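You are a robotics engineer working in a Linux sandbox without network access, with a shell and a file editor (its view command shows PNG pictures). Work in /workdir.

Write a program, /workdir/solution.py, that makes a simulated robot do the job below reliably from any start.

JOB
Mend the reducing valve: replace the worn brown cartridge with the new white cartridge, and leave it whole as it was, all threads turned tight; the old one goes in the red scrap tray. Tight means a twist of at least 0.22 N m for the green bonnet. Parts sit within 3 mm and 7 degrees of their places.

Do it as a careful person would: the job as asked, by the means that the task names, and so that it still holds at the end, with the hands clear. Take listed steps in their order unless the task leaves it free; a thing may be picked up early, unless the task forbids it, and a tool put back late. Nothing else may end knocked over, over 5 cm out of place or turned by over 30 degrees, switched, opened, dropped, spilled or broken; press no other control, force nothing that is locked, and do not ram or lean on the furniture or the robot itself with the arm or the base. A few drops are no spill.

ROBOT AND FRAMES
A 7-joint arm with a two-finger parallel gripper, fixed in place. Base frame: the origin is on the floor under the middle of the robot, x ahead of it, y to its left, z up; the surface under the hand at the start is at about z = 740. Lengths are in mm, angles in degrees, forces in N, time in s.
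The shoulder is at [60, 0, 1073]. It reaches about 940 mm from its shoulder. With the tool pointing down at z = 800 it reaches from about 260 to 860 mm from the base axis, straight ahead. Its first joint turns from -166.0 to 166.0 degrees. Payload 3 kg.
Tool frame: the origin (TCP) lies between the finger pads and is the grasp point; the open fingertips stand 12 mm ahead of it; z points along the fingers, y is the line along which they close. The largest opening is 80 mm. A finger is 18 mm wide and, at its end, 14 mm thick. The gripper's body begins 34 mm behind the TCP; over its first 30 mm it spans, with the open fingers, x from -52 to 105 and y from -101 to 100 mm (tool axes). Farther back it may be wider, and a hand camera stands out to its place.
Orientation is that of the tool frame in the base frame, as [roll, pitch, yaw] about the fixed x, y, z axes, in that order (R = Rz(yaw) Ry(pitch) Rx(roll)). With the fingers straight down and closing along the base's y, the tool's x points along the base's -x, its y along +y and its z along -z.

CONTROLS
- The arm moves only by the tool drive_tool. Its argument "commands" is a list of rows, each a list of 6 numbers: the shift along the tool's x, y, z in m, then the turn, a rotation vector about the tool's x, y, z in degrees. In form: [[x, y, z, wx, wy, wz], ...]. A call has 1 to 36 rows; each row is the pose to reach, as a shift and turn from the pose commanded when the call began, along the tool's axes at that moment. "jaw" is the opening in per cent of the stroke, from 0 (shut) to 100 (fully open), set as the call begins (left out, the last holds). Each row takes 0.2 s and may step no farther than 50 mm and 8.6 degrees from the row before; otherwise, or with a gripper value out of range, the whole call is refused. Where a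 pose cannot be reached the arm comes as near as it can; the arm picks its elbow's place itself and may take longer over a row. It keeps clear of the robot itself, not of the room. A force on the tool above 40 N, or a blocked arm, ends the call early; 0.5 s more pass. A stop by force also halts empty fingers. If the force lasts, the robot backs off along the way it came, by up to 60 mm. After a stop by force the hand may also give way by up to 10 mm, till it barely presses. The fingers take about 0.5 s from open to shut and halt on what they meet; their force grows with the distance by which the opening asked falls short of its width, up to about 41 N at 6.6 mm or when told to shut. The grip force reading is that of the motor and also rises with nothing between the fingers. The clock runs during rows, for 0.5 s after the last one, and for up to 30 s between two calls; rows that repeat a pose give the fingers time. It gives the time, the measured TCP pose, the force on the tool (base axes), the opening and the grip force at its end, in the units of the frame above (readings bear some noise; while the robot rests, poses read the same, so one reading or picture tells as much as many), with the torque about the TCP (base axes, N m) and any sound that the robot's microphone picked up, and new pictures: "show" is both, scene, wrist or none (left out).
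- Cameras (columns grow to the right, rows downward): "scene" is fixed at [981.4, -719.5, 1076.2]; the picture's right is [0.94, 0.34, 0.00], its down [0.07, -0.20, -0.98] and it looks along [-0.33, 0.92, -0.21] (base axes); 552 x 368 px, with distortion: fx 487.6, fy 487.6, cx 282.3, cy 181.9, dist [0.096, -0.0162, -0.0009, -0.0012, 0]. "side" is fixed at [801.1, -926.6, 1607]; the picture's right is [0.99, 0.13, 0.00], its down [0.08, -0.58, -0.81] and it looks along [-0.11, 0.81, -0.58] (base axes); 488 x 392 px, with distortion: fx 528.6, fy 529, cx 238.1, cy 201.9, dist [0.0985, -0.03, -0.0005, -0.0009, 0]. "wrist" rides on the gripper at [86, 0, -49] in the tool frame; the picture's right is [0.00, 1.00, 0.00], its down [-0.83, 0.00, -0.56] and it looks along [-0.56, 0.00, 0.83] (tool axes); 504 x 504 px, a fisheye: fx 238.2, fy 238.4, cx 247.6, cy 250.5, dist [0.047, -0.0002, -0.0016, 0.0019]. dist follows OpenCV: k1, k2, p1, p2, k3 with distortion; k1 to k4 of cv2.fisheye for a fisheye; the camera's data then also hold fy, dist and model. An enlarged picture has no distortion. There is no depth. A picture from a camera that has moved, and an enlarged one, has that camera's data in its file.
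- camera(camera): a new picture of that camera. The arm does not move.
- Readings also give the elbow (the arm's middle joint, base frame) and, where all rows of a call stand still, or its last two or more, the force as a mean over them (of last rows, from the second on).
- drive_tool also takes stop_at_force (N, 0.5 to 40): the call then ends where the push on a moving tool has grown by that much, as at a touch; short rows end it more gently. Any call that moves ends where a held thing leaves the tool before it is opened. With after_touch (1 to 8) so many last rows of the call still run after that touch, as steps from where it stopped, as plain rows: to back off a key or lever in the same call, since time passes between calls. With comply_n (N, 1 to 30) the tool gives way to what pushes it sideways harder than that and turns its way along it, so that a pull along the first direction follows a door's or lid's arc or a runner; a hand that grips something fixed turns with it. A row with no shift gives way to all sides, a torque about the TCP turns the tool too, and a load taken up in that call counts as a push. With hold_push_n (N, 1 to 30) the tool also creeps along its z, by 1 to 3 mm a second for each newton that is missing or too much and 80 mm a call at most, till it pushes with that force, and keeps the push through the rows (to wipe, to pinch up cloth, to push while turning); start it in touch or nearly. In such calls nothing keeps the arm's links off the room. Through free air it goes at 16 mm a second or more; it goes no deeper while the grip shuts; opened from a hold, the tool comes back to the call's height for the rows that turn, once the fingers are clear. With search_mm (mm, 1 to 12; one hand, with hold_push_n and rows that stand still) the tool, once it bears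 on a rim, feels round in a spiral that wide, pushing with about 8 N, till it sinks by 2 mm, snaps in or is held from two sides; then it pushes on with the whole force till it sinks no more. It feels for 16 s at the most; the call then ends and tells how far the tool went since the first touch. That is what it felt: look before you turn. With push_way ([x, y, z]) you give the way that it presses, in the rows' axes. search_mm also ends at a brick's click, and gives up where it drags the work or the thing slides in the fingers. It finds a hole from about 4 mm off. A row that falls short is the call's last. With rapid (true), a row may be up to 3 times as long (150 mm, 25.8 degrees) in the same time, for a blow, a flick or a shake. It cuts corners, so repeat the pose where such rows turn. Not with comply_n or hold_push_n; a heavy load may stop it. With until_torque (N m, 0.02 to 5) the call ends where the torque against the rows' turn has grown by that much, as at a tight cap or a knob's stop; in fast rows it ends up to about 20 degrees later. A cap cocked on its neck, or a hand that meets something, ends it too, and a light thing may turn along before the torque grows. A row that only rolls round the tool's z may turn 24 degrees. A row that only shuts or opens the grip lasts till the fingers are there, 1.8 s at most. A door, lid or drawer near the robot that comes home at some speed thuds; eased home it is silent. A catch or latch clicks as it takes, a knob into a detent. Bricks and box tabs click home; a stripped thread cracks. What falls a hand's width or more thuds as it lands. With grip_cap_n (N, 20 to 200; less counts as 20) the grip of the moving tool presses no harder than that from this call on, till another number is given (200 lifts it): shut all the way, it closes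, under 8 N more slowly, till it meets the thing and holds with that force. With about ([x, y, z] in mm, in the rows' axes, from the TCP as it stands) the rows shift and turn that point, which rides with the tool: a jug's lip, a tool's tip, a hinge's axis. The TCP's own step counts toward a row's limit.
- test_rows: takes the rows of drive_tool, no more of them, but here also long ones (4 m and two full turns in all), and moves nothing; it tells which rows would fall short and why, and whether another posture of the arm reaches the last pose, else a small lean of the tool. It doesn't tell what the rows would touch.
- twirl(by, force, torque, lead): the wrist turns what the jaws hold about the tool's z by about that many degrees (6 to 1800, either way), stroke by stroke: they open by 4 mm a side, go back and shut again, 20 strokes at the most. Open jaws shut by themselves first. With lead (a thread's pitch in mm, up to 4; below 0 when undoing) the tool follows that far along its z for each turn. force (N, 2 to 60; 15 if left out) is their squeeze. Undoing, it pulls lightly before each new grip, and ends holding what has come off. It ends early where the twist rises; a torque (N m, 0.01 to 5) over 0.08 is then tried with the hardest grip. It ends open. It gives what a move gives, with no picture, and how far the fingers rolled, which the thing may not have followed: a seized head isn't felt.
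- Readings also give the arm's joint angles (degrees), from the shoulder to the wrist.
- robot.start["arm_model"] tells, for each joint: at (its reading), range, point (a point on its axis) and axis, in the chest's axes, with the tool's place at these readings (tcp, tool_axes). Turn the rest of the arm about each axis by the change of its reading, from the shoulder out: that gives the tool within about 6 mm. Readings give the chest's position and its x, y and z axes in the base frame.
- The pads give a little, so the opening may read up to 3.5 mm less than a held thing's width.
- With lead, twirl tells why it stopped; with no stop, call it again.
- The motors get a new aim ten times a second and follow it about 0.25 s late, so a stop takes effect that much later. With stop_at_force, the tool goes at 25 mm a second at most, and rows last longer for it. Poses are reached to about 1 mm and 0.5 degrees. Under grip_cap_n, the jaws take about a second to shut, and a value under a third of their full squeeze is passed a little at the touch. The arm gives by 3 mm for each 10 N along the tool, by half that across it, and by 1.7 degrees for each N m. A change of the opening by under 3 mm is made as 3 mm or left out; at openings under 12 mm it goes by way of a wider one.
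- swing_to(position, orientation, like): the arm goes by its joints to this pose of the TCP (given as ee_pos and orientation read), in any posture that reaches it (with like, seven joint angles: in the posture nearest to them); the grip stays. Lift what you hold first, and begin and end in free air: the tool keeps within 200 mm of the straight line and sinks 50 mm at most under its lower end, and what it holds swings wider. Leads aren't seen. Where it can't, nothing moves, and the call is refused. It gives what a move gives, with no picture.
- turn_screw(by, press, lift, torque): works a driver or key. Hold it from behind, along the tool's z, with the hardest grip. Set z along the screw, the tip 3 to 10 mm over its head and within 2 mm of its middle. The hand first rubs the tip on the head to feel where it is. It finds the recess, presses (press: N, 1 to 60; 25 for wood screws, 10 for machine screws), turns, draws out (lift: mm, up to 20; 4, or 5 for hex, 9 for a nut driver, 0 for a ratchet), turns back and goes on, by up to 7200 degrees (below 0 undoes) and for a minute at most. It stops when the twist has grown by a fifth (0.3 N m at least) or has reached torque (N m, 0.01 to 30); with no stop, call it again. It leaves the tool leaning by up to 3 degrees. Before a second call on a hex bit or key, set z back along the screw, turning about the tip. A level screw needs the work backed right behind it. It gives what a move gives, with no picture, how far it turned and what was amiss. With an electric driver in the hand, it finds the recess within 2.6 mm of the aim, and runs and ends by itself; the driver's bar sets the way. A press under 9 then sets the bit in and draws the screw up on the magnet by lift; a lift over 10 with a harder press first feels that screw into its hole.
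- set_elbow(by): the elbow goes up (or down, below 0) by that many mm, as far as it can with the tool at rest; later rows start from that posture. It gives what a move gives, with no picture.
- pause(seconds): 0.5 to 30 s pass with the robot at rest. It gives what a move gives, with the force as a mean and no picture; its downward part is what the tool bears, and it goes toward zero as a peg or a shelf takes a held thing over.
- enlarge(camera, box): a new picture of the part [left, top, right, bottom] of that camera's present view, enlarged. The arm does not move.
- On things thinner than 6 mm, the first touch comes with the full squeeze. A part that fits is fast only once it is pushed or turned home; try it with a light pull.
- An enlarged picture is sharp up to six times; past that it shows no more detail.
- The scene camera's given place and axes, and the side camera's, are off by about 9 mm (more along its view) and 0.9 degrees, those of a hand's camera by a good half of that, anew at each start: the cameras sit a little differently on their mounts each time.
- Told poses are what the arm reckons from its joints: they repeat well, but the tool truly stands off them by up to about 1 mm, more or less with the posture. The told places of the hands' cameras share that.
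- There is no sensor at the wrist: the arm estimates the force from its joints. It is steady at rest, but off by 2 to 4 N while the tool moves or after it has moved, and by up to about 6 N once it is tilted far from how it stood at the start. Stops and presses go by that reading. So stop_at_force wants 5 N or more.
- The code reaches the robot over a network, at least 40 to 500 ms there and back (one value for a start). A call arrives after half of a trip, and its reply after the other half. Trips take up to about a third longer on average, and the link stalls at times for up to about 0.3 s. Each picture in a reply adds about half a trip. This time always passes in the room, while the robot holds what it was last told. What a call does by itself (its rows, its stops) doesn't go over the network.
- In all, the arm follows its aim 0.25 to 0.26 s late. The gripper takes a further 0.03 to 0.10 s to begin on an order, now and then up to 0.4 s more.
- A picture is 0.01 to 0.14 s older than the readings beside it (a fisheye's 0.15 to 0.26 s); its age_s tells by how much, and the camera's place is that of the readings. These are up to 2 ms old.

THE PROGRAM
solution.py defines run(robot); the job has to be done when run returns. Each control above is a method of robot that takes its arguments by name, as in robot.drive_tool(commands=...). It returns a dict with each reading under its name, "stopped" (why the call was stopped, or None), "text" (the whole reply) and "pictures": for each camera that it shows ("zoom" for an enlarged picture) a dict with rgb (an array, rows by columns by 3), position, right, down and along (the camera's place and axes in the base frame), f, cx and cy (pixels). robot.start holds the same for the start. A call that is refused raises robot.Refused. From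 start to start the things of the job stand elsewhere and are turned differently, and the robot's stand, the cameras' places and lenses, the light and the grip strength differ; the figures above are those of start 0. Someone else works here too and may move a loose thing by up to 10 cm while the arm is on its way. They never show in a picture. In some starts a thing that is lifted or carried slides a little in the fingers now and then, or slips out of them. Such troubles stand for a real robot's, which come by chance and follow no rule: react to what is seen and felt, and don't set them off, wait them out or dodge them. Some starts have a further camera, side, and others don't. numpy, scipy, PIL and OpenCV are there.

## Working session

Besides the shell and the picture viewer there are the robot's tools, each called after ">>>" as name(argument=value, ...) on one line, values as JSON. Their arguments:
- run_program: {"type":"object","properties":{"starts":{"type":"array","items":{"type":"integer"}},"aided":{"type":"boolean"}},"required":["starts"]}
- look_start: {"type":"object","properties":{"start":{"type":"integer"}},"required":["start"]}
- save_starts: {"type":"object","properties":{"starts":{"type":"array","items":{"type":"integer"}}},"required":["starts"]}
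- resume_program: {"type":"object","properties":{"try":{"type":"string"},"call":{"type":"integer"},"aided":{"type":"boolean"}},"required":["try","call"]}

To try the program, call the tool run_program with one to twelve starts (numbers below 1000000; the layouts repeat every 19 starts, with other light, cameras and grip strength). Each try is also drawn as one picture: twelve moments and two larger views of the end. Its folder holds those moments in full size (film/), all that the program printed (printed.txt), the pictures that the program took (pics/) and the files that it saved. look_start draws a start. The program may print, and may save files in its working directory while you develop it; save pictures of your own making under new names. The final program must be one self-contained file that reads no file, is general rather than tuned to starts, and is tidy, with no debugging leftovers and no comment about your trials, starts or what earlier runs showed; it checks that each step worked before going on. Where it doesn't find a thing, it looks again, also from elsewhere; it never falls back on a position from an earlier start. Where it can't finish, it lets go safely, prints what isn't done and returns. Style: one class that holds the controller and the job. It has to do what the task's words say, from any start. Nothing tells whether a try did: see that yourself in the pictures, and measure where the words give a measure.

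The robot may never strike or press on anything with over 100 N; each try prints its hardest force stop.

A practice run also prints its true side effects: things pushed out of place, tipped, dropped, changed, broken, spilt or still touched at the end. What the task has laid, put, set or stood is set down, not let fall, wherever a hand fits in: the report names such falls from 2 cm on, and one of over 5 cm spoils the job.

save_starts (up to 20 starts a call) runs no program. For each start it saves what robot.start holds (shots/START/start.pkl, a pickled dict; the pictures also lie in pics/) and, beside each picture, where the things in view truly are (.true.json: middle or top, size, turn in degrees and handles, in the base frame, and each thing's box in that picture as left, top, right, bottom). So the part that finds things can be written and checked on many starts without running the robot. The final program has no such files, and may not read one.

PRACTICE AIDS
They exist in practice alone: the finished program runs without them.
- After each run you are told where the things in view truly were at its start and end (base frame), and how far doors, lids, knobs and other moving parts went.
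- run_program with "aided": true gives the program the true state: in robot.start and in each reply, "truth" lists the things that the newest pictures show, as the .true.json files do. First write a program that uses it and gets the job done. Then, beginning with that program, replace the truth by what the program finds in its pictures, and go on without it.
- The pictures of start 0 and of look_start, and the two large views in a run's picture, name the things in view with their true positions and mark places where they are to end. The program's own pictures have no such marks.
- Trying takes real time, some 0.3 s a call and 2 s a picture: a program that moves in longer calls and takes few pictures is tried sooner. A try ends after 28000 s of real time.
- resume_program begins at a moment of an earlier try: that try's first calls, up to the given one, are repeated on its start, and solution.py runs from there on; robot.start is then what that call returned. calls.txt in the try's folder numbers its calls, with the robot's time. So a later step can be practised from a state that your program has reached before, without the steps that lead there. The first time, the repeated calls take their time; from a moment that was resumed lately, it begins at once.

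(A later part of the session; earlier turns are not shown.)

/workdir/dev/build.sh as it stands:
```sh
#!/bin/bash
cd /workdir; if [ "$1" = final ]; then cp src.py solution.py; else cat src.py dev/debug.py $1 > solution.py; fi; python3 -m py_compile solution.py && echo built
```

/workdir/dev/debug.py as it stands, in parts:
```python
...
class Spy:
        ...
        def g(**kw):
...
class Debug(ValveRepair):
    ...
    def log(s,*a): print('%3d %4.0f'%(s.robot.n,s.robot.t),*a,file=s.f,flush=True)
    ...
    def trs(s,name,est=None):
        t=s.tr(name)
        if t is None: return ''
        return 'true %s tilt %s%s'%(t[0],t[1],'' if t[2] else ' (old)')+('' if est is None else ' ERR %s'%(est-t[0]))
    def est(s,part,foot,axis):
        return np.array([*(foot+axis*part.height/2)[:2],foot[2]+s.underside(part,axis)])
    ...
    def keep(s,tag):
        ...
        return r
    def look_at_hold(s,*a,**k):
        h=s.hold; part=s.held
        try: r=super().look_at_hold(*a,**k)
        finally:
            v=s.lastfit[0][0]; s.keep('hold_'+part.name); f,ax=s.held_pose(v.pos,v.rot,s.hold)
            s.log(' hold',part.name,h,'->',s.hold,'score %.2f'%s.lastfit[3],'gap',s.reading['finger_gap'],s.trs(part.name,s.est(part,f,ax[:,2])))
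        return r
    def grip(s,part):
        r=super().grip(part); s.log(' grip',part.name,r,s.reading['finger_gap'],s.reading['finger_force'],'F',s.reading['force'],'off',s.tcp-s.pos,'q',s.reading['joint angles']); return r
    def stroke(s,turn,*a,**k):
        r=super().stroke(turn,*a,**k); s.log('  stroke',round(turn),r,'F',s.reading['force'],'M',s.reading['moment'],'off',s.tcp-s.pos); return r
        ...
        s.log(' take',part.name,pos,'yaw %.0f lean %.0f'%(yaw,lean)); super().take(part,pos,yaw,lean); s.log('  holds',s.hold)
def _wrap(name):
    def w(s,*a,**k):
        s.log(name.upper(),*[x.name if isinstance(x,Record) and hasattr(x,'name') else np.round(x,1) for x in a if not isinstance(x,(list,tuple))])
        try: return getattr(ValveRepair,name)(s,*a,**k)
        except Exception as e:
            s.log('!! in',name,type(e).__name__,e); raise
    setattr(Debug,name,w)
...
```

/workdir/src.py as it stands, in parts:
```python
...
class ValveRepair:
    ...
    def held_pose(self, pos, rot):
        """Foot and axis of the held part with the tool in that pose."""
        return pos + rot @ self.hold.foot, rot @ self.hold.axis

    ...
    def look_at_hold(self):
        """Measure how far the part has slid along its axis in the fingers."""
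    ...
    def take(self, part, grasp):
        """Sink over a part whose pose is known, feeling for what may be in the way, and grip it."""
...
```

```bash
cd /workdir && sed -n 420,800p src.py
```

```text
    def in_sight(self, view, points):
        """Which points lie in the picture and are not hidden by the hand."""
        eye = self.eye + self.sight @ self.mount[:3]
        rays = (points - view.pos) @ view.rot - eye
        pixels, size = self.project(view, points), np.array(view.rgb.shape[1::-1])
        seen = (pixels > 3).all(-1) & (pixels < size - 4).all(-1) & (-rays[..., 0] < 4 * rays[..., 2])
        if view.dist is not None:
            seen &= np.linalg.norm(pixels - view.centre, axis=-1) < 0.5 * size[0]
        for x in (10, 0, -10):
            share = (x - eye[0]) / np.minimum(rays[..., 0], -1e-6)
            y, z = np.abs(eye[1] + share * rays[..., 1]), eye[2] + share * rays[..., 2]
            seen &= (share > 1) | (z > FINGERTIP + 1) | (y < view.gap / 2 - 1) | (y > view.gap / 2 + 16 + (12 - z) / 2)
        return seen

    @staticmethod
    def sample(image, pixels):
        flat = pixels.reshape(-1, pixels.shape[-2], 2).astype(np.float32)
        values = cv2.remap(image, flat[..., 0], flat[..., 1], cv2.INTER_LINEAR, borderMode=cv2.BORDER_REPLICATE)
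        return values.reshape(pixels.shape[:-1] + image.shape[2:])

    def snapshot(self):
        return self.view(self.robot.camera(camera='wrist')['pictures']['wrist'])

    def zoom(self, centre, size):
        """An enlarged picture of the region of that size round a point."""
        whole = self.view(self.lens)
        whole.eye, whole.axes = self.tcp + self.tcp_rot @ self.eye, self.tcp_rot @ self.sight
        limit, distance = np.array(whole.rgb.shape[1::-1]), np.linalg.norm(centre - whole.eye)
        half = int(np.clip(whole.focal[0] * size / 2 / distance, 42, 0.3 * limit.min()))
        x, y = np.clip(self.project(whole, centre), half, limit - half).astype(int).tolist()
        picture = self.robot.enlarge(camera='wrist', box=[x - half, y - half, x + half, y + half])['pictures']['zoom']
        return self.prepare(self.view(picture, picture['f'] / distance))

    def prepare(self, view, colour=None):
        """A copy of the view with its edges worked out; with a colour, only those that lie near that colour."""
        lab = cv2.GaussianBlur(cv2.cvtColor(view.rgb, cv2.COLOR_RGB2LAB).astype(np.float32), (0, 0), 1.0)
        sharp = 1.0
        if colour:
            off = cv2.distanceTransform(np.uint8(self.colour(view, colour) < 0.5), cv2.DIST_L2, 3) / view.scale
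            sharp = np.clip((12 if colour == 'light' else 6) - off, 0, 3)[..., None] / 3
        down, right = np.gradient(cv2.GaussianBlur(lab, (0, 0), 0.9 * view.scale) * 0.9 * view.scale, axis=(0, 1))
        grain = np.dstack([(right ** 2 - down ** 2).sum(2), 2 * (right * down).sum(2)])
        grain = grain / (np.linalg.norm(grain, axis=2, keepdims=True) + 10) * sharp
        return Record(**{**vars(view), 'lab': lab, 'grain': grain.astype(np.float32)})

    def colour(self, view, name):
        """Mask of the pixels of that colour; light and dark are judged against the surroundings."""
        smooth = cv2.GaussianBlur(view.rgb, (0, 0), 0.7)
        hue, saturation, value = cv2.split(cv2.cvtColor((smooth / self.grey).astype(np.float32), cv2.COLOR_RGB2HSV))
        if name in HUES:
            middle, tolerance, least = HUES[name]
            mask = (np.abs(self.nearest_turn(hue, middle) - middle) < tolerance) & (saturation > least) & (value > .25)
        elif name in ('light', 'dark'):
            contrast = smooth.max(2) / (cv2.medianBlur(smooth.max(2), min(2 * int(40 * view.scale) + 1, 255)) + 1.0)
            mask = (contrast > 1.3) & (saturation < .25) if name == 'light' else contrast < .75
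        else:
            mask = (saturation < .25) & (value > 1.45) if name == 'white' else (saturation < .14) & (value > .35)
        return mask.astype(np.float32)

    # ---- fitting round parts to pictures

    def outline(self, view, profiles, foot, axes, spacing=1.5):
        """Points and tangents, in the part's own axes, of the edges that the camera sees."""
        eye = (self.camera(view)[0] - foot) @ axes
        bearing, distance = np.arctan2(eye[1], eye[0]), np.hypot(*eye[:2])
        section = np.zeros((800, 160), np.uint8)
        points, tangents = [], []
        for profile in profiles:
            cv2.fillPoly(section, [np.round(4 * (profile + [0, 10])).astype(np.int32)], 1)
            for (radius, low), (next_radius, high) in zip(profile, np.roll(profile, -1, 0)):
                if radius > 0:
                    a = np.linspace(0, 2 * np.pi, int(6 * radius / spacing) + 6, endpoint=False)
                    points.append(np.c_[radius * np.cos(a), radius * np.sin(a), low + 0 * a])
                    tangents.append(np.c_[-np.sin(a), np.cos(a), 0 * a])
                if 0 < radius == next_radius < distance:
                    z = np.arange(low + 1, high, spacing)
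                    for a in bearing + np.arccos(radius / distance) * np.array([-1, 1]):
                        points.append([radius * np.cos(a), radius * np.sin(a), 0] + np.outer(z, UP))
                        tangents.append(np.tile(UP, (len(z), 1)))
        section[:, :2] = section[:, 2:3]
        section = cv2.erode(section, np.ones((3, 3), np.uint8))
        points, tangents = np.vstack(points), np.vstack(tangents)
        toward = (eye - points) / np.linalg.norm(eye - points, axis=1, keepdims=True)
        ray = points[:, None] + toward[:, None] * np.r_[0.8:16:0.8, 16:110:2][:, None]
        rows = np.clip(np.round(4 * (ray[..., 2] + 10)), 0, 799).astype(int)
        columns = np.clip(np.round(4 * np.hypot(ray[..., 0], ray[..., 1])), 0, 159).astype(int)
        seen = ~section[rows, columns].any(1) & self.in_sight(view, foot + points @ axes.T)
        return points[seen], tangents[seen]

    def edge_pixels(self, view, points, tangents, mount=None):
        """Where edges lie in the picture, and their normals there."""
        pixels = self.project(view, points, mount)
        along = self.project(view, points + 0.1 * tangents, mount) - pixels
        return pixels, along[:, ::-1] * [1, -1] / (np.linalg.norm(along, axis=1, keepdims=True) + 1e-9)

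    def scan(self, view, profiles, foot, axes, shifts):
        """(score, shift) of the shift that lays the part's edges best on those of the picture."""
        points, tangents = self.outline(view, profiles, foot, axes, spacing=4)
        if len(points) < 15:
            return 0.0, np.zeros(3)
        points = foot + points @ axes.T
        _, normals = self.edge_pixels(view, points, tangents @ axes.T)
        doubled = np.c_[normals[:, 0] ** 2 - normals[:, 1] ** 2, 2 * normals[:, 0] * normals[:, 1]]
        agreement = (self.sample(view.grain, self.project(view, points + shifts[:, None])) * doubled).sum(2)
        scores = (np.maximum(agreement, 0) ** 3).mean(1)
        return float(scores.max()), shifts[scores.argmax()]

    def match(self, view, pixels, normals, spread):
        """For each edge point, the offset along its normal to the likeliest edge, and a weight."""
        offsets = np.arange(-int(3 * spread) - 3, int(3 * spread) + 3.1, 0.5)
        across = pixels[:, None] + normals[:, None] * offsets[:, None]
        line = sum(self.sample(view.lab, across + side * normals[:, None, ::-1] * [1, -1]) for side in (-1.5, 0, 1.5))
        slope, offsets = np.linalg.norm(line[:, 4:] - line[:, :-4], axis=2) / 6, offsets[3:-3]
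        before, here, after = slope[:, :-2], slope[:, 1:-1], slope[:, 2:]
        weight = (here >= before) * (here > after) * here ** 2 / (here ** 2 + 9) * np.exp(-(offsets / spread) ** 2 / 2)
        finer = np.clip(0.5 * (before - after) / np.minimum(before - 2 * here + after, -1e-6), -0.5, 0.5)
        best = np.arange(len(pixels)), weight.argmax(1)
        return (offsets + 0.5 * finer)[best], weight[best]

    def fit(self, views, profiles, pose, start, sigma, prior=None, widths=(1.0, 0.7, 0.5, 0.35, 0.3)):
        """Refine the values that pose() turns into (foot, axes, mount); gives them and the share of edges met."""
        values, stiffness = np.array(start, float), 1 / np.array(sigma, float) ** 2
        prior = values.copy() if prior is None else prior
        for width in widths:
            normal, pull, scores = np.diag(stiffness), (prior - values) * stiffness, np.zeros(len(views))
            foot, axes, mount = pose(values)
            varied = [pose(values + change) for change in 0.01 * np.eye(len(values))]
            for index, view in enumerate(views):
                points, tangents = self.outline(view, profiles, foot, axes)
                if len(points) < 30:
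                    continue
                pixels, normals = self.edge_pixels(view, foot + points @ axes.T, tangents @ axes.T, mount)
                offsets, weights = self.match(view, pixels, normals, width * view.scale)
                slopes = np.array([((self.project(view, f + points @ a.T, m) - pixels) * normals).sum(1)
                                   for f, a, m in varied]) / 0.01
                weighted = slopes * weights / (2 * width * view.scale) ** 2
                normal, pull = normal + weighted @ slopes.T, pull + weighted @ offsets
                scores[index] = weights.mean()
            values = values + np.linalg.solve(normal, pull)
        return values, float(scores.mean())

    @staticmethod
    def lattice(*spans):
        """All sums of the multiples -count..count of each (step, count)."""
        shifts = np.zeros((1, 3))
        for step, count in spans:
            shifts = (shifts[:, None] + np.outer(np.arange(-count, count + 1), step)).reshape(-1, 3)
        return shifts

    def sight_in(self, views, profiles, foot, axes, reach, step=1.5):
        """(score, foot) from a scan of each view; the lines of sight through the best matches are crossed."""
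        level = self.lattice(((step, 0, 0), int(reach / step)), ((0, step, 0), int(reach / step)))
        middle = foot + axes[:, 2] * np.vstack(profiles)[:, 1].mean()
        normal, pull, scores = np.diag([1e-9, 1e-9, 1e-5]), np.zeros(3), []
        for view in views:
            score, shift = self.scan(view, profiles, foot, axes, level)
            ray = middle + shift - self.camera(view)[0]
            across = (np.eye(3) - np.outer(ray, ray) / (ray @ ray)) * score ** 3
            normal, pull, scores = normal + across, pull + across @ shift, scores + [score]
        return np.mean(scores), foot + np.linalg.solve(normal, pull)

    def locate(self, views, profiles, foot, axis=UP, reach=14):
        """(foot, score) of a thing with that axis near that foot; its height is fitted too, given several views."""
        axes = self.frame(axis)
        return self.fit(views, profiles, lambda values: (values, axes, None),
                        self.sight_in(views, profiles, foot, axes, reach)[1], [3, 3, 3 if len(views) > 1 else 0.01])

    def refine(self, views, part, foot, axis, reach):
        """(score, foot, axis) of the part's pose that fits the views best, near the one given."""
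        axes, half = self.frame(axis), part.height / 2

        def pose(values):
            turned = axes @ Rotation.from_rotvec([*values[3:], 0], degrees=True).as_matrix()
            return values[:3] - half * turned[:, 2], turned, None

        middle = self.sight_in(views, [part.profile], foot, axes, reach)[1] + half * axis
        values, score = self.fit(views, [part.profile], pose, [*middle, 0, 0], [5, 5, 5, 10, 10],
                                 widths=(2, 1.5, 1, 1, 0.7, 0.5, 0.35, 0.3))
        foot, axes, _ = pose(values)
        if part.name in EITHER_WAY_UP and axes[2, 2] < 0:
            return score, foot + part.height * axes[:, 2], -axes[:, 2]
        return score, foot, axes[:, 2]

    def is_possible(self, part, foot, axis):
        """Whether the part, in that pose, is sunk neither into the table nor into the valve."""
        points = self.skin(part, foot, axis, 4)
        section = np.c_[self.apart(points, self.valve), points[:, 2] - self.floor]
        solids = [BODY, [(0, 10), (27, 10), (27, 56), (0, 56)]] + [one.profile + [0, one.seat] for one in self.stack]
        return section[:, 1].min() > -14 and all(cv2.pointPolygonTest(np.float32(solid), tuple(point), True) < 3
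                                                 for solid in solids for point in section)

    def any_pose(self, views, part, middle):
        """(score, foot, axis) of the part near that point, however it lies."""
        views, half = [self.prepare(view, part.colour) for view in views], part.height / 2
        best = (0.0, middle, UP)

        def consider(centre, axis, reach):
            pose = self.refine(views, part, centre - half * axis, axis, reach)
            return pose if pose[0] > best[0] and self.is_possible(part, *pose[1:]) else best

        for axis in (UP,) if part.name in EITHER_WAY_UP else (UP, -UP):
            best = consider(middle, axis, 24)
        if best[0] < 0.55:
            rough = []
            for slope in range(15, 91 if part.name in EITHER_WAY_UP else 166, 15):
                for heading in np.linspace(0, 360, int(28 * np.sin(np.radians(slope))), endpoint=False):
                    axes = self.axes(heading, slope)
                    score, foot = self.sight_in(views, [part.profile], middle - half * axes[:, 2], axes, 24, step=2.4)
                    rough.append((score, foot + half * axes[:, 2], axes[:, 2]))
            for _, centre, axis in sorted(rough, key=lambda pose: -pose[0])[:8]:
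                best = consider(centre, axis, 9)
            for heading in range(0, 720, 90):
                _, foot, axis = best
                best = consider(foot + half * axis, self.frame(axis) @ self.axes(heading, 4)[:, 2], 5)
        return best

    def look_at_hold(self):
        """Measure how far the part has slid along its axis in the fingers."""
        part, (foot, axis) = self.held, self.held_pose(self.tcp, self.tcp_rot)
        view = self.zoom(foot + axis * part.height / 2, 1.25 * max(2 * part.radius, 0.8 * part.height) + 12)
        (foot, axis), axes = self.held_pose(view.pos, view.rot), self.frame(axis)
        _, shift = self.scan(view, [part.profile], foot, axes, self.lattice((0.5 * axis, 18)))
        (slide,), score = self.fit([view], [part.profile], lambda values: (foot + values[0] * axis, axes, None),
                                   [shift @ axis], [3], np.zeros(1))
        if score > 0.25:
            self.hold.foot = self.hold.foot + slide * self.hold.axis

    # ---- the layout

    def overview(self, distance, azimuths):
        """Whole pictures from high over the board."""
        views = []
        self.rise((1120 if self.valve is None else self.floor + 220) - self.pos[2], step=36)
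        for azimuth in azimuths:
            self.travel(self.axes(azimuth) @ [distance, 0, 1120] + SHOULDER * [1, 1, 0], azimuth, opening=0)
            views.append(self.snapshot())
        return views

    def look_round(self, centre, size, height):
        """Enlarged pictures of a point from three sides, with the TCP that far over it."""
        views, azimuth = [], self.azimuth(centre)
        for turn in (-70, 50, 170) if self.yaw < azimuth + 50 else (170, 50, -70):
            self.hover(self.within_reach(centre + height * UP), azimuth + turn, opening=80)
            views.append(self.zoom(centre, size))
        return views

    def chart(self, views, colour, height, blur=0.0):
        """Map over the grid of the share of views in which the point at that height has that colour."""
        points = np.dstack([self.grid, np.full(self.grid.shape[:2], self.floor + height)])
        seen = [self.in_sight(view, points) for view in views]
        votes = sum(self.sample(self.colour(view, colour), self.project(view, points)) * mask
                    for view, mask in zip(views, seen))
        share = (votes / np.maximum(sum(seen), 1)).astype(np.float32)
        return cv2.GaussianBlur(share, (0, 0), blur / CELL) if blur else share

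    def peak(self, chart):
        best = np.unravel_index(chart.argmax(), chart.shape)
        return self.grid[best].copy(), chart[best]

    def read_chart(self, chart, places):
        return self.sample(chart.astype(np.float32), ((places - self.grid[0, 0]) / CELL)[..., ::-1])

    def spot_valve(self, views):
        """Rough place of the whole valve: the red knob over the green bonnet."""
        self.grey = np.median(np.vstack([view.rgb[60:300, 100:400].reshape(-1, 3) for view in views]), axis=0)
        place, strength = self.peak(self.chart(views, 'red', 168, 8) * self.chart(views, 'green', 95, 12))
        return place if strength > 0.15 else None

    def rigid_profiles(self):
        """The valve's body and those parts on it that have no play to speak of."""
        return [np.array(BODY, float)] + [part.profile + [0, part.seat] for part in self.stack
                                          if part.name not in WOBBLY]

    def solve_mount(self, views):
        """Find the valve's axis and the error of the camera's mount together, from views all round."""
        profiles, foot, seen = self.rigid_profiles(), self.point(self.valve), []
        for view in views:
            depth = (foot + 150 * UP - view.eye) / np.linalg.norm(foot + 150 * UP - view.eye)
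            across = np.cross(depth, view.axes[:, 0])
            box = self.lattice((1.6 * view.axes[:, 0], 13), (1.6 * across, 13), (5 * depth, 4))
            seen.append(self.scan(view, profiles, foot, np.eye(3), box)[1])
        design = np.vstack([np.hstack([np.eye(3)[:, :2], -view.axes]) for view in views])
        start = [*np.linalg.lstsq(design, np.ravel(seen), rcond=None)[0], 0, 0, 0]
        values, score = self.fit(views, profiles, lambda v: (foot + [v[0], v[1], 0], np.eye(3), v[2:]), start,
                                 [20, 20, 5, 5, 8, .6, .6, .6], np.zeros(8), (2, 1.5, 1, 1, .7, .5, .4, .3, .3))
        if score > 0.4:
            self.valve, self.mount = self.valve + values[:2], values[2:]
        return score > 0.4

    def calibrate(self):
        """Look at the valve from all sides, then touch its knob to learn the true heights."""
        views = []
        for turn, height in ((-60, 215), (15, 255), (90, 215), (165, 240)):
            self.travel(self.point(self.valve, height), self.azimuth(self.valve) + turn, opening=80)
            views.append(self.zoom(self.point(self.valve, 138), 135))
        if not self.solve_mount(views):
            return False
        top = self.stack_top() + FINGERTIP
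        self.travel(self.point(self.valve, top + 20), self.azimuth(self.valve) + 45, opening=0)
        touched = self.lower(self.floor + top - 10, slow=20)
        if touched:
            error = self.tcp[2] - self.floor - top
            self.floor += error
            self.mount[:3] -= error * self.sight[2]
        self.rise(25)
        return touched

    def map_valve(self, views):
        """Find the line of the valve's clamps and pipes, and the gauge's side; follow the valve if it was moved."""
        clamps, brass = self.chart(views, 'green', 50, 6), self.chart(views, 'brass', 45, 6)
        places = self.valve + self.lattice(((4, 0, 0), 30), ((0, 4, 0), 30))[:, None, :2]
        scores = np.array([self.read_chart(clamps, places + line * [[-95], [95]]).min(1)
                           * self.read_chart(brass, places + line * [[-60], [-45], [45], [60]]).mean(1)
                           for line in (self.axes(heading)[:2, 0] for heading in range(0, 180, 2))])
        best = scores.max(0).argmax()
        if scores[:, len(places) // 2].max() > 0.4 * scores.max():
            best = len(places) // 2
        self.valve, turn = places[best, 0], self.axes(2 * scores[:, best].argmax())[:2, :2]
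        dial = self.read_chart(self.chart(views, 'light', 38, 6), self.valve + turn[:, 1] * [[-60], [60]])
        self.fittings = np.array(FITTINGS, float)
        self.fittings[:, :2] = self.fittings[:, :2] @ turn.T * (1 if dial[0] > dial[1] else -1)

    def map_board(self, views):
        """Chart the bare board inside the table's teal rim, and the leaflet that leans back from its foot."""
        rim = cv2.morphologyEx(np.uint8(self.chart(views, 'teal', -9) > 0.6), cv2.MORPH_OPEN, np.ones((3, 3)))
        rim[self.apart(self.grid, self.valve) > 700] = 0
        if rim.sum() < 200:
            return False
        beyond = self.valve + self.axes(self.azimuth(self.valve))[:2, 0] * 450
        rim[self.apart(self.grid, np.minimum(beyond, self.grid[-1, -1])) < 5] = 1
        self.table = cv2.fillConvexPoly(np.zeros_like(rim), cv2.convexHull(cv2.findNonZero(rim)), 1) > 0
        sheet = np.uint8(self.chart(views, 'white', 0) > 0.6) * self.table
        _, labels, stats, _ = cv2.connectedComponentsWithStats(cv2.morphologyEx(sheet, cv2.MORPH_OPEN, np.ones((3, 3))))
        if len(stats) > 1 and stats[1:, cv2.CC_STAT_AREA].max() * CELL ** 2 > 8000:
            sheet = self.grid[labels == 1 + stats[1:, cv2.CC_STAT_AREA].argmax()]
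            backs = [self.axes(self.azimuth(sheet.mean(0)) + turn)[:2, 0] for turn in np.arange(-50, 51)]
            back = max(backs, key=lambda way: np.sum(sheet @ way < np.percentile(sheet @ way, 0.1) + 10))
            front, side = np.percentile(sheet @ back, 0.1), np.array([-back[1], back[0]])
            ends = (sheet @ side)[sheet @ back < front + 25]
            # The valve may hide the end that is nearer to it.
            ends = np.append(ends, ends.min() + 420 if self.valve @ side > ends.mean() else ends.max() - 420)
            self.leaflet = np.array([[*(back * (front + 8 + 0.42 * height) + side * along), 10, height + 20]
                                     for height in range(0, 261, 40)
                                     for along in np.arange(ends.min(), ends.max() + 15, 15)])
            self.table &= ((self.grid @ back < front - 5) | (self.grid @ side < ends.min() - 15)
                           | (self.grid @ side > ends.max() + 15))
        bare = np.uint8((self.chart(views, 'grey', 0) > 0.3) & self.table)
        self.room = cv2.distanceTransform(cv2.medianBlur(bare, 5), cv2.DIST_L2, 5) * CELL
        return True

    def spot_tray(self, views):
        place, strength = self.peak(self.chart(views, 'red', 18, 30) * self.table)
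        self.tray = place if strength > 0.5 else self.tray
        return strength > 0.5

    def explore(self):
        """Find the valve, the tray and the new cartridge, from further places if need be."""
        for lookout in LOOKOUTS:
            views = self.overview(*lookout)
            self.valve = self.spot_valve(views)
            if self.valve is not None and self.calibrate() and self.map_board(views) and self.spot_tray(views):
                self.map_valve(views)
                self.find(self.parts['new'], views)
                self.first_views = views
                return
        raise LookupError('the valve and the tray were not found')

    def survey(self, lookout=LOOKOUTS[0]):
        """Look over the board again, for things may have been moved."""
        views, before = self.overview(*lookout), self.valve
        self.spot_tray(views)
        self.map_valve(views)
        if self.apart(self.valve, before) > 0:
            self.measure_valve()
        return views

    def measure_valve(self, views=None):
        """Take the valve's axis from views all round; tell whether it was seen."""
        middle = self.point(self.valve, max(self.stack_top() - 40, 70))
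        foot, score = self.locate(views or self.look_round(middle, 120, 85), self.rigid_profiles(),
```

```bash
cd /workdir && sed -n 800,1190p src.py
```

```text
        foot, score = self.locate(views or self.look_round(middle, 120, 85), self.rigid_profiles(),
                                  self.point(self.valve))
        seen = score > 0.4 and abs(foot[2] - self.floor) < 2.5
        self.valve = foot[:2] if seen else self.valve
        return seen

    def check_valve(self):
        """Make sure, from where the hand is, that the valve is where it was."""
        profiles = self.rigid_profiles()
        view = self.zoom(self.point(self.valve, max(np.vstack(profiles)[:, 1].max() - 35, 72)), 100)
        foot, score = self.locate([view], profiles, self.point(self.valve))
        if score < 0.25 or self.apart(foot, self.valve) > 2.5:
            before, pose = self.valve, (self.pos, self.yaw, self.lean)
            if not self.measure_valve():
                self.survey()
            if self.apart(self.valve, before) > 3:
                raise RuntimeError('the valve has been moved')
            self.travel(*pose)

    # ---- finding parts

    def sightings(self, views, part):
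        """Points on the table or the valve that show the part's colour, the likeliest first."""
        levels = 0.6 * min(part.height, 2 * part.radius + 10) + np.array([0, 25, 55])
        charts = np.array([self.chart(views, part.colour, level, 7) for level in levels]) * self.table
        charts[1:] *= 0.8 * (self.apart(self.grid, self.valve) < 130)
        known = [(*other.foot[:2], other.radius) for other in self.parts.values() if other.foot is not None]
        if self.first_views is None:
            charts *= 0.1 + self.chart(views, 'dark', 22, 14)
            known = self.obstacles()[:, :3]
        else:
            usual = np.array([self.chart(self.first_views, part.colour, level, 7) for level in levels])
            charts = np.maximum(charts - 1.2 * usual, 0.1 * charts)
        taken = np.zeros_like(self.table)
        for post in np.array(known):
            taken |= self.apart(self.grid, post) < post[2] + 8
        charts[:, taken] *= 0.1
        points = []
        while len(points) < 4 and charts.max() > 0.02:
            level = charts.max(axis=(1, 2)).argmax()
            points.append(self.point(self.peak(charts[level])[0], levels[level]))
            charts[:, self.apart(self.grid, points[-1]) < 20 + part.size / 2] = 0
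        return points

    def examine(self, part, middle):
        """(score, foot, axis) of the part, from a close look at a point; standing where it should counts extra."""
        views = self.look_round(middle, part.size + 55, max(part.size / 2 + 40, 60))
        score, foot, axis = self.any_pose(views, part, middle)
        if abs(foot[2] - self.floor) < 2.5 and self.slope(axis) < 5:
            return score + 0.1, self.point(foot), UP
        if self.apart(middle, self.valve) < 5 and part.name not in ('new', 'worn', 'bonnet'):
            self.measure_valve(views)
        return score + 0.1 * self.on_seat(part, foot, axis), foot, axis

    def find(self, part, views=None):
        """Search for a part: where it should be, then wherever its colour shows and on top of the valve."""
        best = (0, None, UP) if part.hint is None else self.examine(part, part.hint)
        for lookout, enough in zip(LOOKOUTS, (0.45, 0.41, 0.37)):
            points = self.sightings(views or self.survey(lookout), part) if best[0] < 0.5 else []
            for point in [*points[:2], self.point(self.valve, part.seat + part.height / 2), *points[2:]]:
                if best[0] < 0.5:
                    best = max(best, self.examine(part, point), key=lambda pose: pose[0])
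            if best[0] > enough:
                part.foot, part.axis, part.hint = *best[1:], None
                return
            views = part.hint = None
        raise LookupError(f'the {part.label} was not found')

    def confirm(self, part, yaw, lean=0.0):
        """Correct a loose part's place by a look from right above; it counts as lost if it is not there."""
        for _ in range(3):
            middle = part.foot + part.axis * part.height / 2
            self.hover(middle + (part.size / 2 + 35) * UP, yaw, lean, min(part.width + PLAY + 10, 80))
            foot, score = self.locate([self.zoom(middle, part.size + 40)], [part.profile], part.foot, part.axis)
            if score < 0.27:
                part.foot, part.hint = None, middle
                raise RuntimeError(f'the {part.label} is not at its place')
            moved, part.foot = self.apart(foot, part.foot), foot
            if moved < 4:
                return

    def on_seat(self, part, foot, axis):
        over = foot[2] - self.floor - part.seat
        return (self.apart(foot + axis * part.height / 2, self.valve) < 2.8 and self.slope(axis) < 5
                and -2.5 < over < (2.5 if part.fit == 'loose' else part.entry))

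    def astray(self, part):
        """Whether a loose part is anywhere but in its place: the tray for the worn one, else upright on the board."""
        middle = part.foot + part.axis * part.height / 2
        if part.name == 'worn':
            return self.apart(middle, self.tray) > 45 or part.foot[2] + self.underside(part, part.axis) > self.floor + 9
        return self.slope(part.axis) > 5 or part.foot[2] > self.floor + 2.5 or self.apart(middle, self.valve) < 70

    # ---- handling parts

    def take(self, part, grasp):
        """Sink over a part whose pose is known, feeling for what may be in the way, and grip it."""
        foot, axis, pos, yaw, lean = part.foot, part.axis, part.foot + grasp.offset, grasp.yaw, grasp.lean
        self.hover(pos, yaw, lean, grasp.opening)
        self.line_up(self.pos, yaw, lean)
        above, part.foot, part.hint = self.pos[2], None, foot + axis * part.height / 2
        blocked = self.lower(pos[2], slow=4 if grasp.rating > 4 and not lean else 200) and self.pos[2] > pos[2] + 3
        if blocked or not self.grip(part, grasp.width if grasp.square else None):
            self.jaws(grasp.opening)
            self.rise(above - self.pos[2], step=8)
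            raise RuntimeError(f'the fingers missed the {part.label}')
        rot, part.hint, part.missed = self.tool_axes(yaw, lean), None, []
        tilt = self.nearest_turn(lean + grasp.square * self.heading((axis @ self.axes(yaw))[::-2]), 0)
        # Square jaws centre the part and turn its axis into their plane.
        keep = [1, not grasp.square, 1]
        self.hold = Record(foot=(foot - self.tcp) @ rot * keep, axis=axis @ rot * keep, lean=tilt,
                           proper=grasp.proper and abs(tilt) < 5)

    def pick(self, part):
        """Take a loose part up, from wherever it lies."""
        grasp = self.best_grasp(part, self.obstacles(skip=part))
        if grasp.rating == -np.inf:
            raise LookupError(f'the {part.label} lies out of reach')
        part.missed.append(np.array([grasp.yaw, grasp.lean]))
        on_valve = self.apart(part.foot, self.valve) < 25 and part.foot[2] > self.floor + 50
        if not on_valve:
            self.confirm(part, grasp.yaw, grasp.lean)
        screwed = (part.fit == 'thread' and self.on_seat(part, part.foot, part.axis)
                   and part.foot[2] < self.floor + part.seat + THREAD - 1.5)
        self.take(part, grasp)
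        if screwed:
            self.unscrew()
        self.rise(22, step=2 if on_valve else 8)
        if on_valve:
            self.rise(self.carry_pose(self.point(self.valve, self.stack_top() + 16), self.yaw, self.lean)[0][2]
                      - self.pos[2], step=8)

    def pull_off(self, part):
        """Take the topmost part off the valve."""
        self.hover(self.point(self.valve, self.stack_top() + 42), self.azimuth(self.valve) + 45, 0, part.width + PLAY)
        self.check_valve()
        self.stack.pop()
        part.foot, part.axis = self.point(self.valve, part.seat), UP
        self.pick(part)

    def set_down(self, ground, yaw, lean):
        """Lower the held part onto that point until it touches, and let go."""
        part, (pos, *_) = self.held, self.carry_pose(ground, yaw, lean)
        self.hover(pos + 35 * UP, yaw, lean)
        if not self.lower(pos[2] - 8, slow=18) or self.pos[2] > pos[2] + 12:
            self.rise(50)
            self.room[self.apart(self.grid, ground) < 50] = 0
            self.survey()
            raise RuntimeError(f'the {part.label} found no level ground')
        self.release()
        self.rise(ground[2] + part.size + 25 - self.pos[2], step=12)
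        if self.slope(self.tool_axes(yaw, lean) @ self.hold.axis) > 4:
            part.hint = ground + min(part.height, 2 * part.radius) / 2 * UP
        else:
            part.foot, part.axis = ground, UP
            self.confirm(part, yaw, lean)

    def standing_lean(self, ground):
        """The lean that brings the held part nearest to upright with the hand clear of the ground."""
        for lean in np.linspace(np.clip(self.hold.lean, -65, 45), 0, 30):
            pos = self.carry_pose(ground, 0, lean)[0]
            pos[2] = max(pos[2], ground[2] + FINGERTIP + 2)
            if self.clearance(pos, 0, lean, self.opening, np.zeros((0, 4))) > 10:
                break
        slope = self.hold.lean - lean
        topples = 25 < abs(slope) < 90 and self.held.height > 2.5 * self.held.radius
        return self.hold.lean - 90 * np.sign(slope) if topples else lean

    def room_at(self, ground, lean, posts):
        """(room, yaw) of the best way to set the held part down on that point."""
        azimuth, best = self.azimuth(ground), (-np.inf, 0)
        turns = sorted(range(-90, 181, 15), key=lambda turn: abs(turn - 45))
        # A part that is left lying forward is next taken from the other side, which has to be within reach.
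        for yaw in azimuth + np.array(turns[9:] if self.hold.lean - lean > 30 else turns):
            pos = self.carry_pose(ground, yaw, lean)[0]
            pos[2] = max(pos[2], ground[2] + FINGERTIP + 5)
            if best[0] < 16 and self.reachable(pos, yaw, lean):
                best = max(best, (self.clearance(pos, yaw, lean, self.opening + PLAY, posts, True), yaw))
        return best

    def park(self):
        """Stand the held part on a bare spot near the valve, where it is in the way of no other."""
        part, new, posts = self.held, self.parts['new'], self.obstacles()
        lean = self.standing_lean(self.point(self.valve))
        spread = part.radius if self.hold.proper else part.size
        places, room = self.grid[::5, ::5].reshape(-1, 2), self.room[::5, ::5].ravel()
        usable = (np.abs(self.apart(places, SHOULDER) - 560) < REACH - 570) & (room > part.radius + 8)
        places, room = places[usable], room[usable]
        apart = (self.apart(places[:, None], posts) - posts[:, 2]).min(1) - spread
        cost = self.apart(places, self.valve) - 2 * np.minimum(room - spread, 45) - 2 * np.minimum(apart, 45)
        best = (2, None, None)
        for place in [places[index] for index in np.argsort(cost) if apart[index] > 10]:
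            room, yaw = self.room_at(self.point(place), lean, posts)
            if room > best[0] and new.foot is not None:
                around = np.vstack([self.obstacles(skip=new), [*place, part.radius, self.floor + part.height]])
                ratings = [self.best_grasp(new, some).rating for some in (around, around[:-1])]
                room -= 3 * (ratings[1] - ratings[0])
            best = (room, place, yaw) if room > best[0] else best
            if best[0] >= 16:
                break
        if best[1] is None:
            raise RuntimeError(f'there is no room to set the {part.label} down')
        self.shaken = True
        self.set_down(self.point(best[1]), best[2], lean)

    def scrap(self):
        """Put the held part into the tray, after a look at where that is now."""
        for _ in range(3):
            before, azimuth = self.tray, self.azimuth(self.tray)
            self.hover(self.point(self.tray + self.axes(azimuth + 90)[:2, 0] * 50, 190), azimuth + 90)
            if not self.spot_tray([self.snapshot()]):
                self.survey()
            if self.apart(self.tray, before) < 20:
                break
        posts, ground = self.obstacles(), self.point(self.tray, 4)
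        lean = self.standing_lean(self.point(self.tray, -26))
        self.set_down(ground, self.room_at(ground, lean, posts[self.apart(posts, ground) > 1])[1], lean)

    def stroke(self, turn, step=20.0, **options):
        """Turn the held bonnet, following its thread; a positive turn undoes it."""
        shares = np.arange(1, np.ceil(abs(turn) / step) + 1) / np.ceil(abs(turn) / step)
        return self.drive([(self.pos + share * turn / 360 * PITCH * UP, self.yaw + share * turn, 0.0)
                           for share in [*shares, 1]], **options)

    def regrip(self, yaw):
        """Take the bonnet on its thread again at another yaw; gives the place that it draws the hand to."""
        bonnet, height = self.held, self.pos[2]
        self.release()
        self.follow([[*self.valve, height, turn, 0] for turn in (self.yaw, yaw)])
        if not self.grip(bonnet, bonnet.width):
            bonnet.hint = self.point(self.valve, bonnet.seat + bonnet.height / 2)
            self.jaws(bonnet.width + PLAY)
            raise RuntimeError('the fingers missed the bonnet on its thread')
        return self.tcp[:2]

    def recentre(self, gripped):
        """Half a turn carries the hand round the thread's axis, which thus lies midway."""
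        self.valve = self.valve + 0.5 * ((gripped + self.tcp[:2]) / 2 - self.valve)

    def unscrew(self):
        """Turn the bonnet until it lifts off."""
        for done in range(210, int(THREAD / PITCH + 2) * 360, 210):
            gripped, ease = self.regrip(self.azimuth(self.valve) - 60), 30 * (done == 210)
            if ease and not self.stroke(ease, step=3) or not self.stroke(210 - ease):
                break
            height = self.pos[2]
            if done < THREAD / PITCH * 360:
                self.recentre(gripped)
            elif self.lower(height + 10, force=8, slow=0):
                self.go([*self.pos[:2], height])
            else:
                return
        self.let_go()
        raise RuntimeError('the bonnet does not come off its thread')

    def screw_home(self, left):
        """Turn the bonnet down, by about that many degrees; tell whether the twist showed it to be tight."""
        idle = [0.0]
        for _ in range(10):
            first = self.azimuth(self.valve) + 150
            gripped, fast = self.regrip(first), np.clip(left - 80, 0, 210)
            free = not fast or self.stroke(-fast, until_torque=TWIST + 0.1)
            idle += [self.reading['moment'][2]] * free
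            free = free and (fast == 210 or self.stroke(fast - 210, step=3, until_torque=TWIST - 0.06))
            left -= first - self.yaw
            if free:
                self.recentre(gripped)
                continue
            for _ in range(12):
                self.stroke(-1.5)
                if self.reading['moment'][2] - np.median(idle) > TWIST:
                    return True
        return False

    def seat(self, part):
        """Lower the held part onto the valve and let go once it is guided; after a miss, try a little aside."""
        yaw, over = self.azimuth(self.valve) + 45, self.stack_top()
        self.travel(*self.carry_pose(self.point(self.valve, over + 16), yaw))
        self.check_valve()
        aim = self.valve + self.spring_offset * (part.name == 'cup')
        for aside in ((0, 0), (1.5, 0), (-1.5, 0), (0, 1.5), (0, -1.5)):
            self.look_at_hold()
            self.line_up(*self.carry_pose(self.point(aim + self.axes(yaw)[:2, :2] @ aside, over + 5), yaw))
            home = self.carry_pose(self.point(aim, part.seat), yaw)[0][2]
            # The thread draws the bonnet in hard, so that is let go just over it.
            goal = home + {'push': -12, 'loose': -5, 'thread': 2 * THREAD}[part.fit]
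            self.lower(goal, force=25 if part.fit == 'push' else 7, slow=100)
            if self.pos[2] < home + part.entry:
                self.release()
                part.hint = self.point(aim, part.seat + part.height / 2 + THREAD * (part.fit == 'thread'))
                return
            self.rise(self.carry_pose(self.point(aim, over + 16), yaw)[0][2] - self.pos[2], step=4)
        self.park()
        raise RuntimeError(f'the {part.label} did not go onto the valve')

    def press(self, part):
        """Push a part home with the fingertips; tell whether it is down."""
        home = self.point(self.valve, part.seat + part.height + FINGERTIP)
        self.hover(home + (part.entry + 15) * UP, self.azimuth(self.valve) + 45, opening=0)
        for force in (28, 35):
            self.lower(home[2] - 16, force, slow=part.foot[2] - self.floor - part.seat + 20, step=1.2)
            over = self.tcp[2] - home[2]
            self.rise(10)
            if abs(over) < 1.2:
                return True
        return False

    def secure(self, part):
        """Make fast a part that sits on its seat, and count it as fitted."""
        middle, over = self.point(self.valve, part.seat + part.height / 2), part.foot[2] - self.floor - part.seat
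        self.spring_offset = part.foot[:2] + part.axis[:2] * part.height - self.valve
        done = part.fit != 'push' or self.press(part)
        if part.fit == 'thread':
            part.foot, part.axis = self.point(self.valve, part.seat + over), UP
            self.take(part, self.best_grasp(part, self.obstacles(skip=part)))
            done = self.screw_home(THREAD / PITCH * 360 * (over > THREAD - 2))
            self.release()
            score, foot, _ = self.examine(part, middle)
            done = done and score > 0.35 and foot[2] < self.floor + part.seat + 2.5
        part.foot, part.hint = None, None if done else middle
        if not done:
            raise RuntimeError(f'the {part.label} is not home')
        self.stack.append(part)
        self.shaken = False

    # ---- the job

    def step(self):
        """Do what the state of things asks for next; tell whether there was anything left to do."""
        worn, top = self.parts['worn'], self.stack[-1] if self.stack else None
        missing = [self.parts[name] for name in ['new'] + ABOVE_CARTRIDGE][len(self.stack):]
        due = missing[0] if missing and worn not in self.stack else None
        loose = [part for part in self.parts.values() if part not in self.stack and part is not self.held]
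        lost = [part for part in loose if part.foot is None]
        astray = [part for part in loose if part.foot is not None and self.astray(part)]
        if self.held is worn:
            self.scrap()
        elif self.held:
            self.seat(due) if self.held is due and self.hold.proper and not lost else self.park()
        elif lost:
            self.find(lost[0])
        elif due and self.on_seat(due, due.foot, due.axis):
            self.secure(due)
        elif astray:
            self.pick(max(astray, key=lambda part: part.foot[2]))
        elif worn in self.stack:
            self.pull_off(top)
        elif self.shaken and top and top.name in WOBBLY:
            self.stack.pop().hint = self.point(self.valve, top.seat + top.height / 2)
        elif due:
            self.pick(due)
        else:
            return False
        return True

    def work(self):
        """Take the valve apart and put it together again, one step after the other and over setbacks."""
        setbacks = 0
        for _ in range(150):
            try:
                if not self.step():
                    return
            except RuntimeError as setback:
                print(f'Setback: {setback}.')
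                self.shaken, setbacks = True, setbacks + 1
                if setbacks > 14:
                    raise
        raise RuntimeError('the job makes no headway')

    def withdraw(self):
        """Set down what is still held and lift the hand clear."""
        try:
            if self.held:
                self.let_go()
            self.rise(self.floor + 280 - self.pos[2])
        except (RuntimeError, self.robot.Refused) as failure:
            print(f'The hand could not be lifted clear: {failure}.')

    def run(self):
        try:
            self.explore()
            self.work()
            print('Done: the new cartridge is in, the valve is whole and tight, and the worn one is in the tray.')
        except (RuntimeError, LookupError, self.robot.Refused) as failure:
            left = [part.label for part in self.parts.values() if (part in self.stack) == (part.name == 'worn')]
            print(f'Not done, as {failure}. Not yet in place: {", ".join(left)}.')
        self.withdraw()


def run(robot):
    ValveRepair(robot).run()
```

```bash
cd /workdir && cat dev/y1.py; cat dev/t2.py; cat dev/st.py; cat dev/lg.sh; cat dev/dr.sh; cat dev/off.py | head -60; nproc; free -g
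```

```text
class Drop(Debug):
    """Dev harness: lets each part fall once."""
    def __init__(s,robot):
        super().__init__(robot); s.rng=np.random.default_rng(int(abs(np.sum(robot.start['joint angles']))*1000)+SEED); s.dropped=set()
        s.phase=s.rng.integers(2) if PHASE is None else PHASE; s.log('PHASE',s.phase)
    def drop(s):
        p=s.held; s.dropped.add(p.name); r=s.rng
        for _ in range(200):
            way=s.axes(r.uniform(0,360))[:2,0]; d=r.uniform(30,190); place=s.valve+way*d
            if s.read_chart(s.table,np.array([[place,place+way*70,place+[60,0],place-[60,0],place+[0,60],place-[0,60]]])).min()>.9 and 380<s.apart(place,SHOULDER)<700: break
        real=r.random()<REAL; yaw=s.azimuth(place)+r.uniform(-20,110); lean=0 if real else r.choice([-60,-45,40])
        s.log('DROP',p.name,'real' if real else 'lean %d'%lean,place,'d %.0f'%d)
        if real:
            s.hover(s.carry_pose(s.point(place-way*25,s.stack_top()+16 if r.random()<.7 else 40),yaw,0)[0],yaw,0)
            s.held=None; s.opening=p.width+10
            s.drive([(s.pos+np.array([*way,0])*k,yaw,0) for k in (25,50,60,60)],jaw=s.opening/.8)
        else:
            s.hover(s.carry_pose(s.point(place,r.uniform(30,80)),yaw,lean)[0],yaw,lean); s.jaws(p.width+20)
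        p.foot=None; p.hint=s.point(s.pos,p.height/2); s.robot.pause(seconds=2); s.rise(30)
        raise RuntimeError('harness drop')
    def park(s):
        if s.phase==0 and s.held.name not in s.dropped and s.held.name!='new': s.drop()
        super().park()
    def scrap(s):
        if s.phase==0 and s.held.name not in s.dropped: s.drop()
        super().scrap()
    def seat(s,part):
        if s.phase==1 and part.name not in s.dropped: s.drop()
        if s.phase==0:
            if part.name not in s.dropped: s.drop()
            s.park(); raise KeyboardInterrupt
        super().seat(part)
    def work(s):
        row=0
        for _ in range(400):
            try:
                if not s.step(): return
            except RuntimeError as e:
                row=0 if 'harness' in str(e) else row+1; s.shaken=True
                if row>7: raise
            except KeyboardInterrupt: raise RuntimeError('harness end')
JOB=Drop; SEED=0; PHASE=None; REAL=0.4
from off import *
import glob
def show(j,p,tag):
    t0=time.time(); g=j.best_grasp(p,j.obstacles(skip=p))
    if g.rating==-np.inf: print(tag,'none'); return
    loc=g.offset@j.frame(p.axis)
    print(tag,'rating %.1f room %.1f yaw %.0f lean %.0f w %.1f open %.0f sq %d pr %d'%(g.rating,g.room,g.yaw,g.lean,g.width,g.opening,g.square,g.proper),'h %.0f'%loc[2],'z %.0f'%(p.foot[2]+g.offset[2]-j.floor),'t %.2f'%(time.time()-t0))
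j,T,vs,_=setup(3)
for nm,slope in (('new',71),('new',123),('new',0),('spring',90),('spring',0),('cup',135),('cup',0),('knob',180),('knob',90),('knob',0),('bonnet',98),('bonnet',0),('slip',0),('scale',0),('slip',90),('slip',20)):
    p=j.parts[nm]
    for h in (0,100)[:1+(slope>0)]:
        p.axis=j.axes(h,slope)[:,2]; p.foot=j.point([700,0])-p.axis*[1,1,0]*p.height/2-UP*j.underside(p,p.axis)
        show(j,p,f'{nm} {slope} {h}')
    p.foot=None
for nm in ['knob','scale','bonnet','cup','spring','slip','worn']:
    p=j.stack.pop(); p.foot=j.point(j.valve,p.seat); p.axis=UP; show(j,p,'valve '+nm); p.foot=None
for n,f in ((0,'027_start19/e202_new'),(8,'027_start27/e184_cup'),(4,'027_start23/e205_new'),(7,'027_start26/e169_bonnet')):
    j,T,vs,_=setup(n); d=pickle.load(open(f'/workdir/runs/{f}.pkl','rb')); j.stack=[j.parts[k] for k in d['stack']]
    TN=dict(worn='worn brown cartridge',new='white cartridge',slip='blue slip ring',spring='steel spring',cup='brass spring cup',bonnet='green bonnet',scale='yellow scale ring',knob='red setting knob')
    for k,q in j.parts.items():
        if q not in j.stack: q.foot=j.point(d['T'][TN[k]]['centre'])
    p=j.parts[d['part']]; _,p.foot,p.axis=d['result']; show(j,p,f)
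import sys,glob,re,collections
for f in sorted(sum([glob.glob(f'/workdir/runs/{a}_*/log.txt') for a in sys.argv[1:]],[])):
    L=open(f).read().split('\n'); out=[]; cur=None
    for l in L:
        m=re.search(r'SEAT (\w+)',l)
        if m: cur=[m.group(1),0]; out.append(cur)
        if ' hold ' in l and cur: cur[1]+=1
    sb=[re.sub(r'.*RuntimeError (the )?','',l) for l in L if '!! in' in l and 'RuntimeError' in l]
    sb=[s for i,s in enumerate(sb) if i==0 or s!=sb[i-1]]
    print(f.split('/')[-2],' '.join(f'{a}{b}' for a,b in out),'|','; '.join(sb)[:300],'|',[l for l in L if 'END' in l][:1], 'MOVED' if any('MOVED' in l for l in L) else '')
#!/bin/bash
# compact log: dev/lg.sh RUN [from-call] [to-call] [width]
awk -v a=${2:-0} -v b=${3:-99999} '($1+0)>=a && ($1+0)<=b' /workdir/runs/$1/log.txt | grep -v '^ *File\|^ *[~^]\+\|^    [a-z]' | sed -E "s/ q \[.*//; s/\{'stop_at_force': ([0-9.]+)\}/touch\1/; s/in row ([0-9]+): the force on the tool changed.*; t?/r\1/; s/ +/ /g; s/\[\]//" | cut -c1-${4:-190}
#!/bin/bash
# drop digest: dev/dr.sh RUNDIR [maxlines]
grep -h "PHASE\|DROP\| pose \|take\|grip \|!! in\|SET_DOWN\|MOVED\|Error\|END\|the force on the tool was\|blocked\|out of reach" /workdir/runs/$1/log.txt | awk '/DROP/{on=1} /PHASE/{print} on' | grep -v "harness drop\|grip bonnet True" | sed -E 's/ +/ /g; s/ F \[.*off/ off/; s/ q \[.*//; s/ cpu .*//; s/ at \[[^]]*\] ->//; s/RuntimeError //; s/\.0 / /g' | cut -c1-150 | head -${2:-60}
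import sys; sys.path.insert(0,'/workdir')
import pickle, numpy as np, cv2, time
from data import load
from src import *
np.set_printoptions(precision=1,suppress=True,linewidth=200)
class R: pass
def mk(n):
    r=R(); r.start=pickle.load(open(f'/workdir/shots/{n}/start.pkl','rb')); return ValveRepair(r)
def setup(n):
    d=load(n);T=d['T']; j=mk(n); tr=lambda k:np.array(T[k]['centre'][:2])
    j.reading={'finger_gap':0}; vs=[j.view(e['cam']) for e in d['D'][:3]]
    j.valve=j.spot_valve(vs)
    j.reading={'finger_gap':80}; cs=[j.prepare(j.view(e['cam'],e['cam']['f']/np.linalg.norm(j.point(j.valve,138)-e['cam']['position']))) for e in d['D'][3:]]
    sc=j.solve_mount([cs[1],cs[0],cs[3],cs[4]])
    ok=j.map_board(vs); ok2=j.spot_tray(vs); j.map_valve(vs)
    return j,T,vs,(sc,ok,ok2)
if __name__=='__main__':
  tiles=[]
  for n in range(19):
    t0=time.time(); j,T,vs,oks=setup(n); tr=lambda k:np.array(T[k]['centre'][:2])
    S=j.sightings(vs,j.parts['new']); t2=time.time()
    L=T['reducing valve body']; g=j.fittings[-2,:2]
    print(n,j.valve-tr('reducing valve body'),j.mount,oks,'tray',j.tray-tr('red scrap tray'),'new',[s[:2]-tr('white cartridge') for s in S][:2],'gauge',round((j.heading(g)-L['yaw'])%360),round(t2-t0,1))
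    j.parts['new'].foot=j.point(tr('white cartridge'))
    im=np.dstack([np.uint8(np.clip(j.room*3,0,120)+60*j.table)]*3).copy()
    px=lambda p:tuple(int(x) for x in ((p[:2]-j.grid[0,0])/CELL)[::-1])
    def sd(ground,yaw,lean):
        p=j.held; j.held=None; p.foot=ground; cv2.line(im,px(ground),px(ground[:2]-40*j.axes(yaw)[:2,0]),(255,255,0))
    j.set_down=sd
    for nm in ABOVE_CARTRIDGE[::-1]:
        p=j.parts[nm]; j.stack.remove(p); j.held=p; j.hold=np.array([0,p.waists[0],0.]); j.opening=p.width
        try: j.park()
        except RuntimeError as e: print('  ',e); continue
    j.stack=[]
    print('    ratings',[(nm,round(j.best_grasp(p,j.obstacles(skip=p))[0]),round(j.best_grasp(p,j.obstacles(skip=p))[3])) for nm,p in j.parts.items() if p.foot is not None],round(time.time()-t2,1))
    for o in j.obstacles(): cv2.circle(im,px(o),int(o[2]/CELL),(255,0,0) if o[3]-749<60 else (0,255,0))
    L=T['leaflet']; A=j.axes(L['yaw'])[:2,:2]; cv2.line(im,px(L['centre'][:2]+A@[-210,-96]),px(L['centre'][:2]+A@[210,-96]),(0,0,255),1)
    L=T['reducing valve body']; A=j.axes(L['yaw'])[:2,:2]; cv2.polylines(im,[np.array([px(L['centre'][:2]+A@c) for c in([-120,-60],[120,-60],[120,60],[-120,60])])],True,(0,0,255))
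    tiles.append(im[::-1,::-1][:340,20:480])
  tiles.append(tiles[0]*0)
  cv2.imwrite('/workdir/pics/m.png',np.vstack([np.hstack(tiles[i:i+4]) for i in range(0,20,4)])[...,::-1])
2
               total        used        free      shared  buff/cache   available
Mem:               3           0           3           0           0           3
Swap:              0           0           0
```

```bash
cd /workdir && python3 - <<'E'
s=open('dev/debug.py').read()
a=s.index("    def look_at_hold"); b=s.index("    def stroke")
s=s[:a]+'''    def look_at_hold(s,*a,**k):
        h=s.hold.foot.copy(); part=s.held
        try: r=super().look_at_hold(*a,**k)
        finally:
            v=s.lastfit[0][0]; s.keep('hold_'+part.name); f,ax=s.held_pose(v.pos,v.rot)
            s.log(' hold',part.name,h,'->',s.hold.foot,'score %.2f'%s.lastfit[3],'gap',s.reading['finger_gap'],s.trs(part.name,s.est(part,f,ax)))
        return r
    def grip(s,part,width):
        r=super().grip(part,width); s.log(' grip',part.name,r,s.reading['finger_gap'],s.reading['finger_force'],'F',s.reading['force'],'off',s.tcp-s.pos,'q',s.reading['joint angles']); return r
'''+s[b:]
a=s.index("    def take"); b=s.index("def _wrap")
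s=s[:a]+'''    def take(s,part,g):
        s.log(' take',part.name,part.foot+g.offset,'rating %.1f room %.1f yaw %.0f lean %.0f w %.1f open %.0f sq %d pr %d'%(g.rating,g.room,g.yaw,g.lean,g.width,g.opening,g.square,g.proper))
        super().take(part,g); s.log('  holds',s.hold.foot,s.hold.axis,'lean %.0f'%s.hold.lean,s.hold.proper)
'''+s[b:]
s=s.replace("*[x.name if isinstance(x,Record) and hasattr(x,'name') else np.round(x,1) for x in a if not isinstance(x,(list,tuple))]","*[x.name if isinstance(x,Record) and hasattr(x,'name') else np.round(x,1) for x in a if not isinstance(x,(list,tuple)) and x is not None]")
open('dev/debug.py','w').write(s)
s=open('dev/y1.py').read()
open('dev/y1.py','w').write(s)
E
cp src.py dev/src_v2c.py; dev/build.sh
```

```text
built
```

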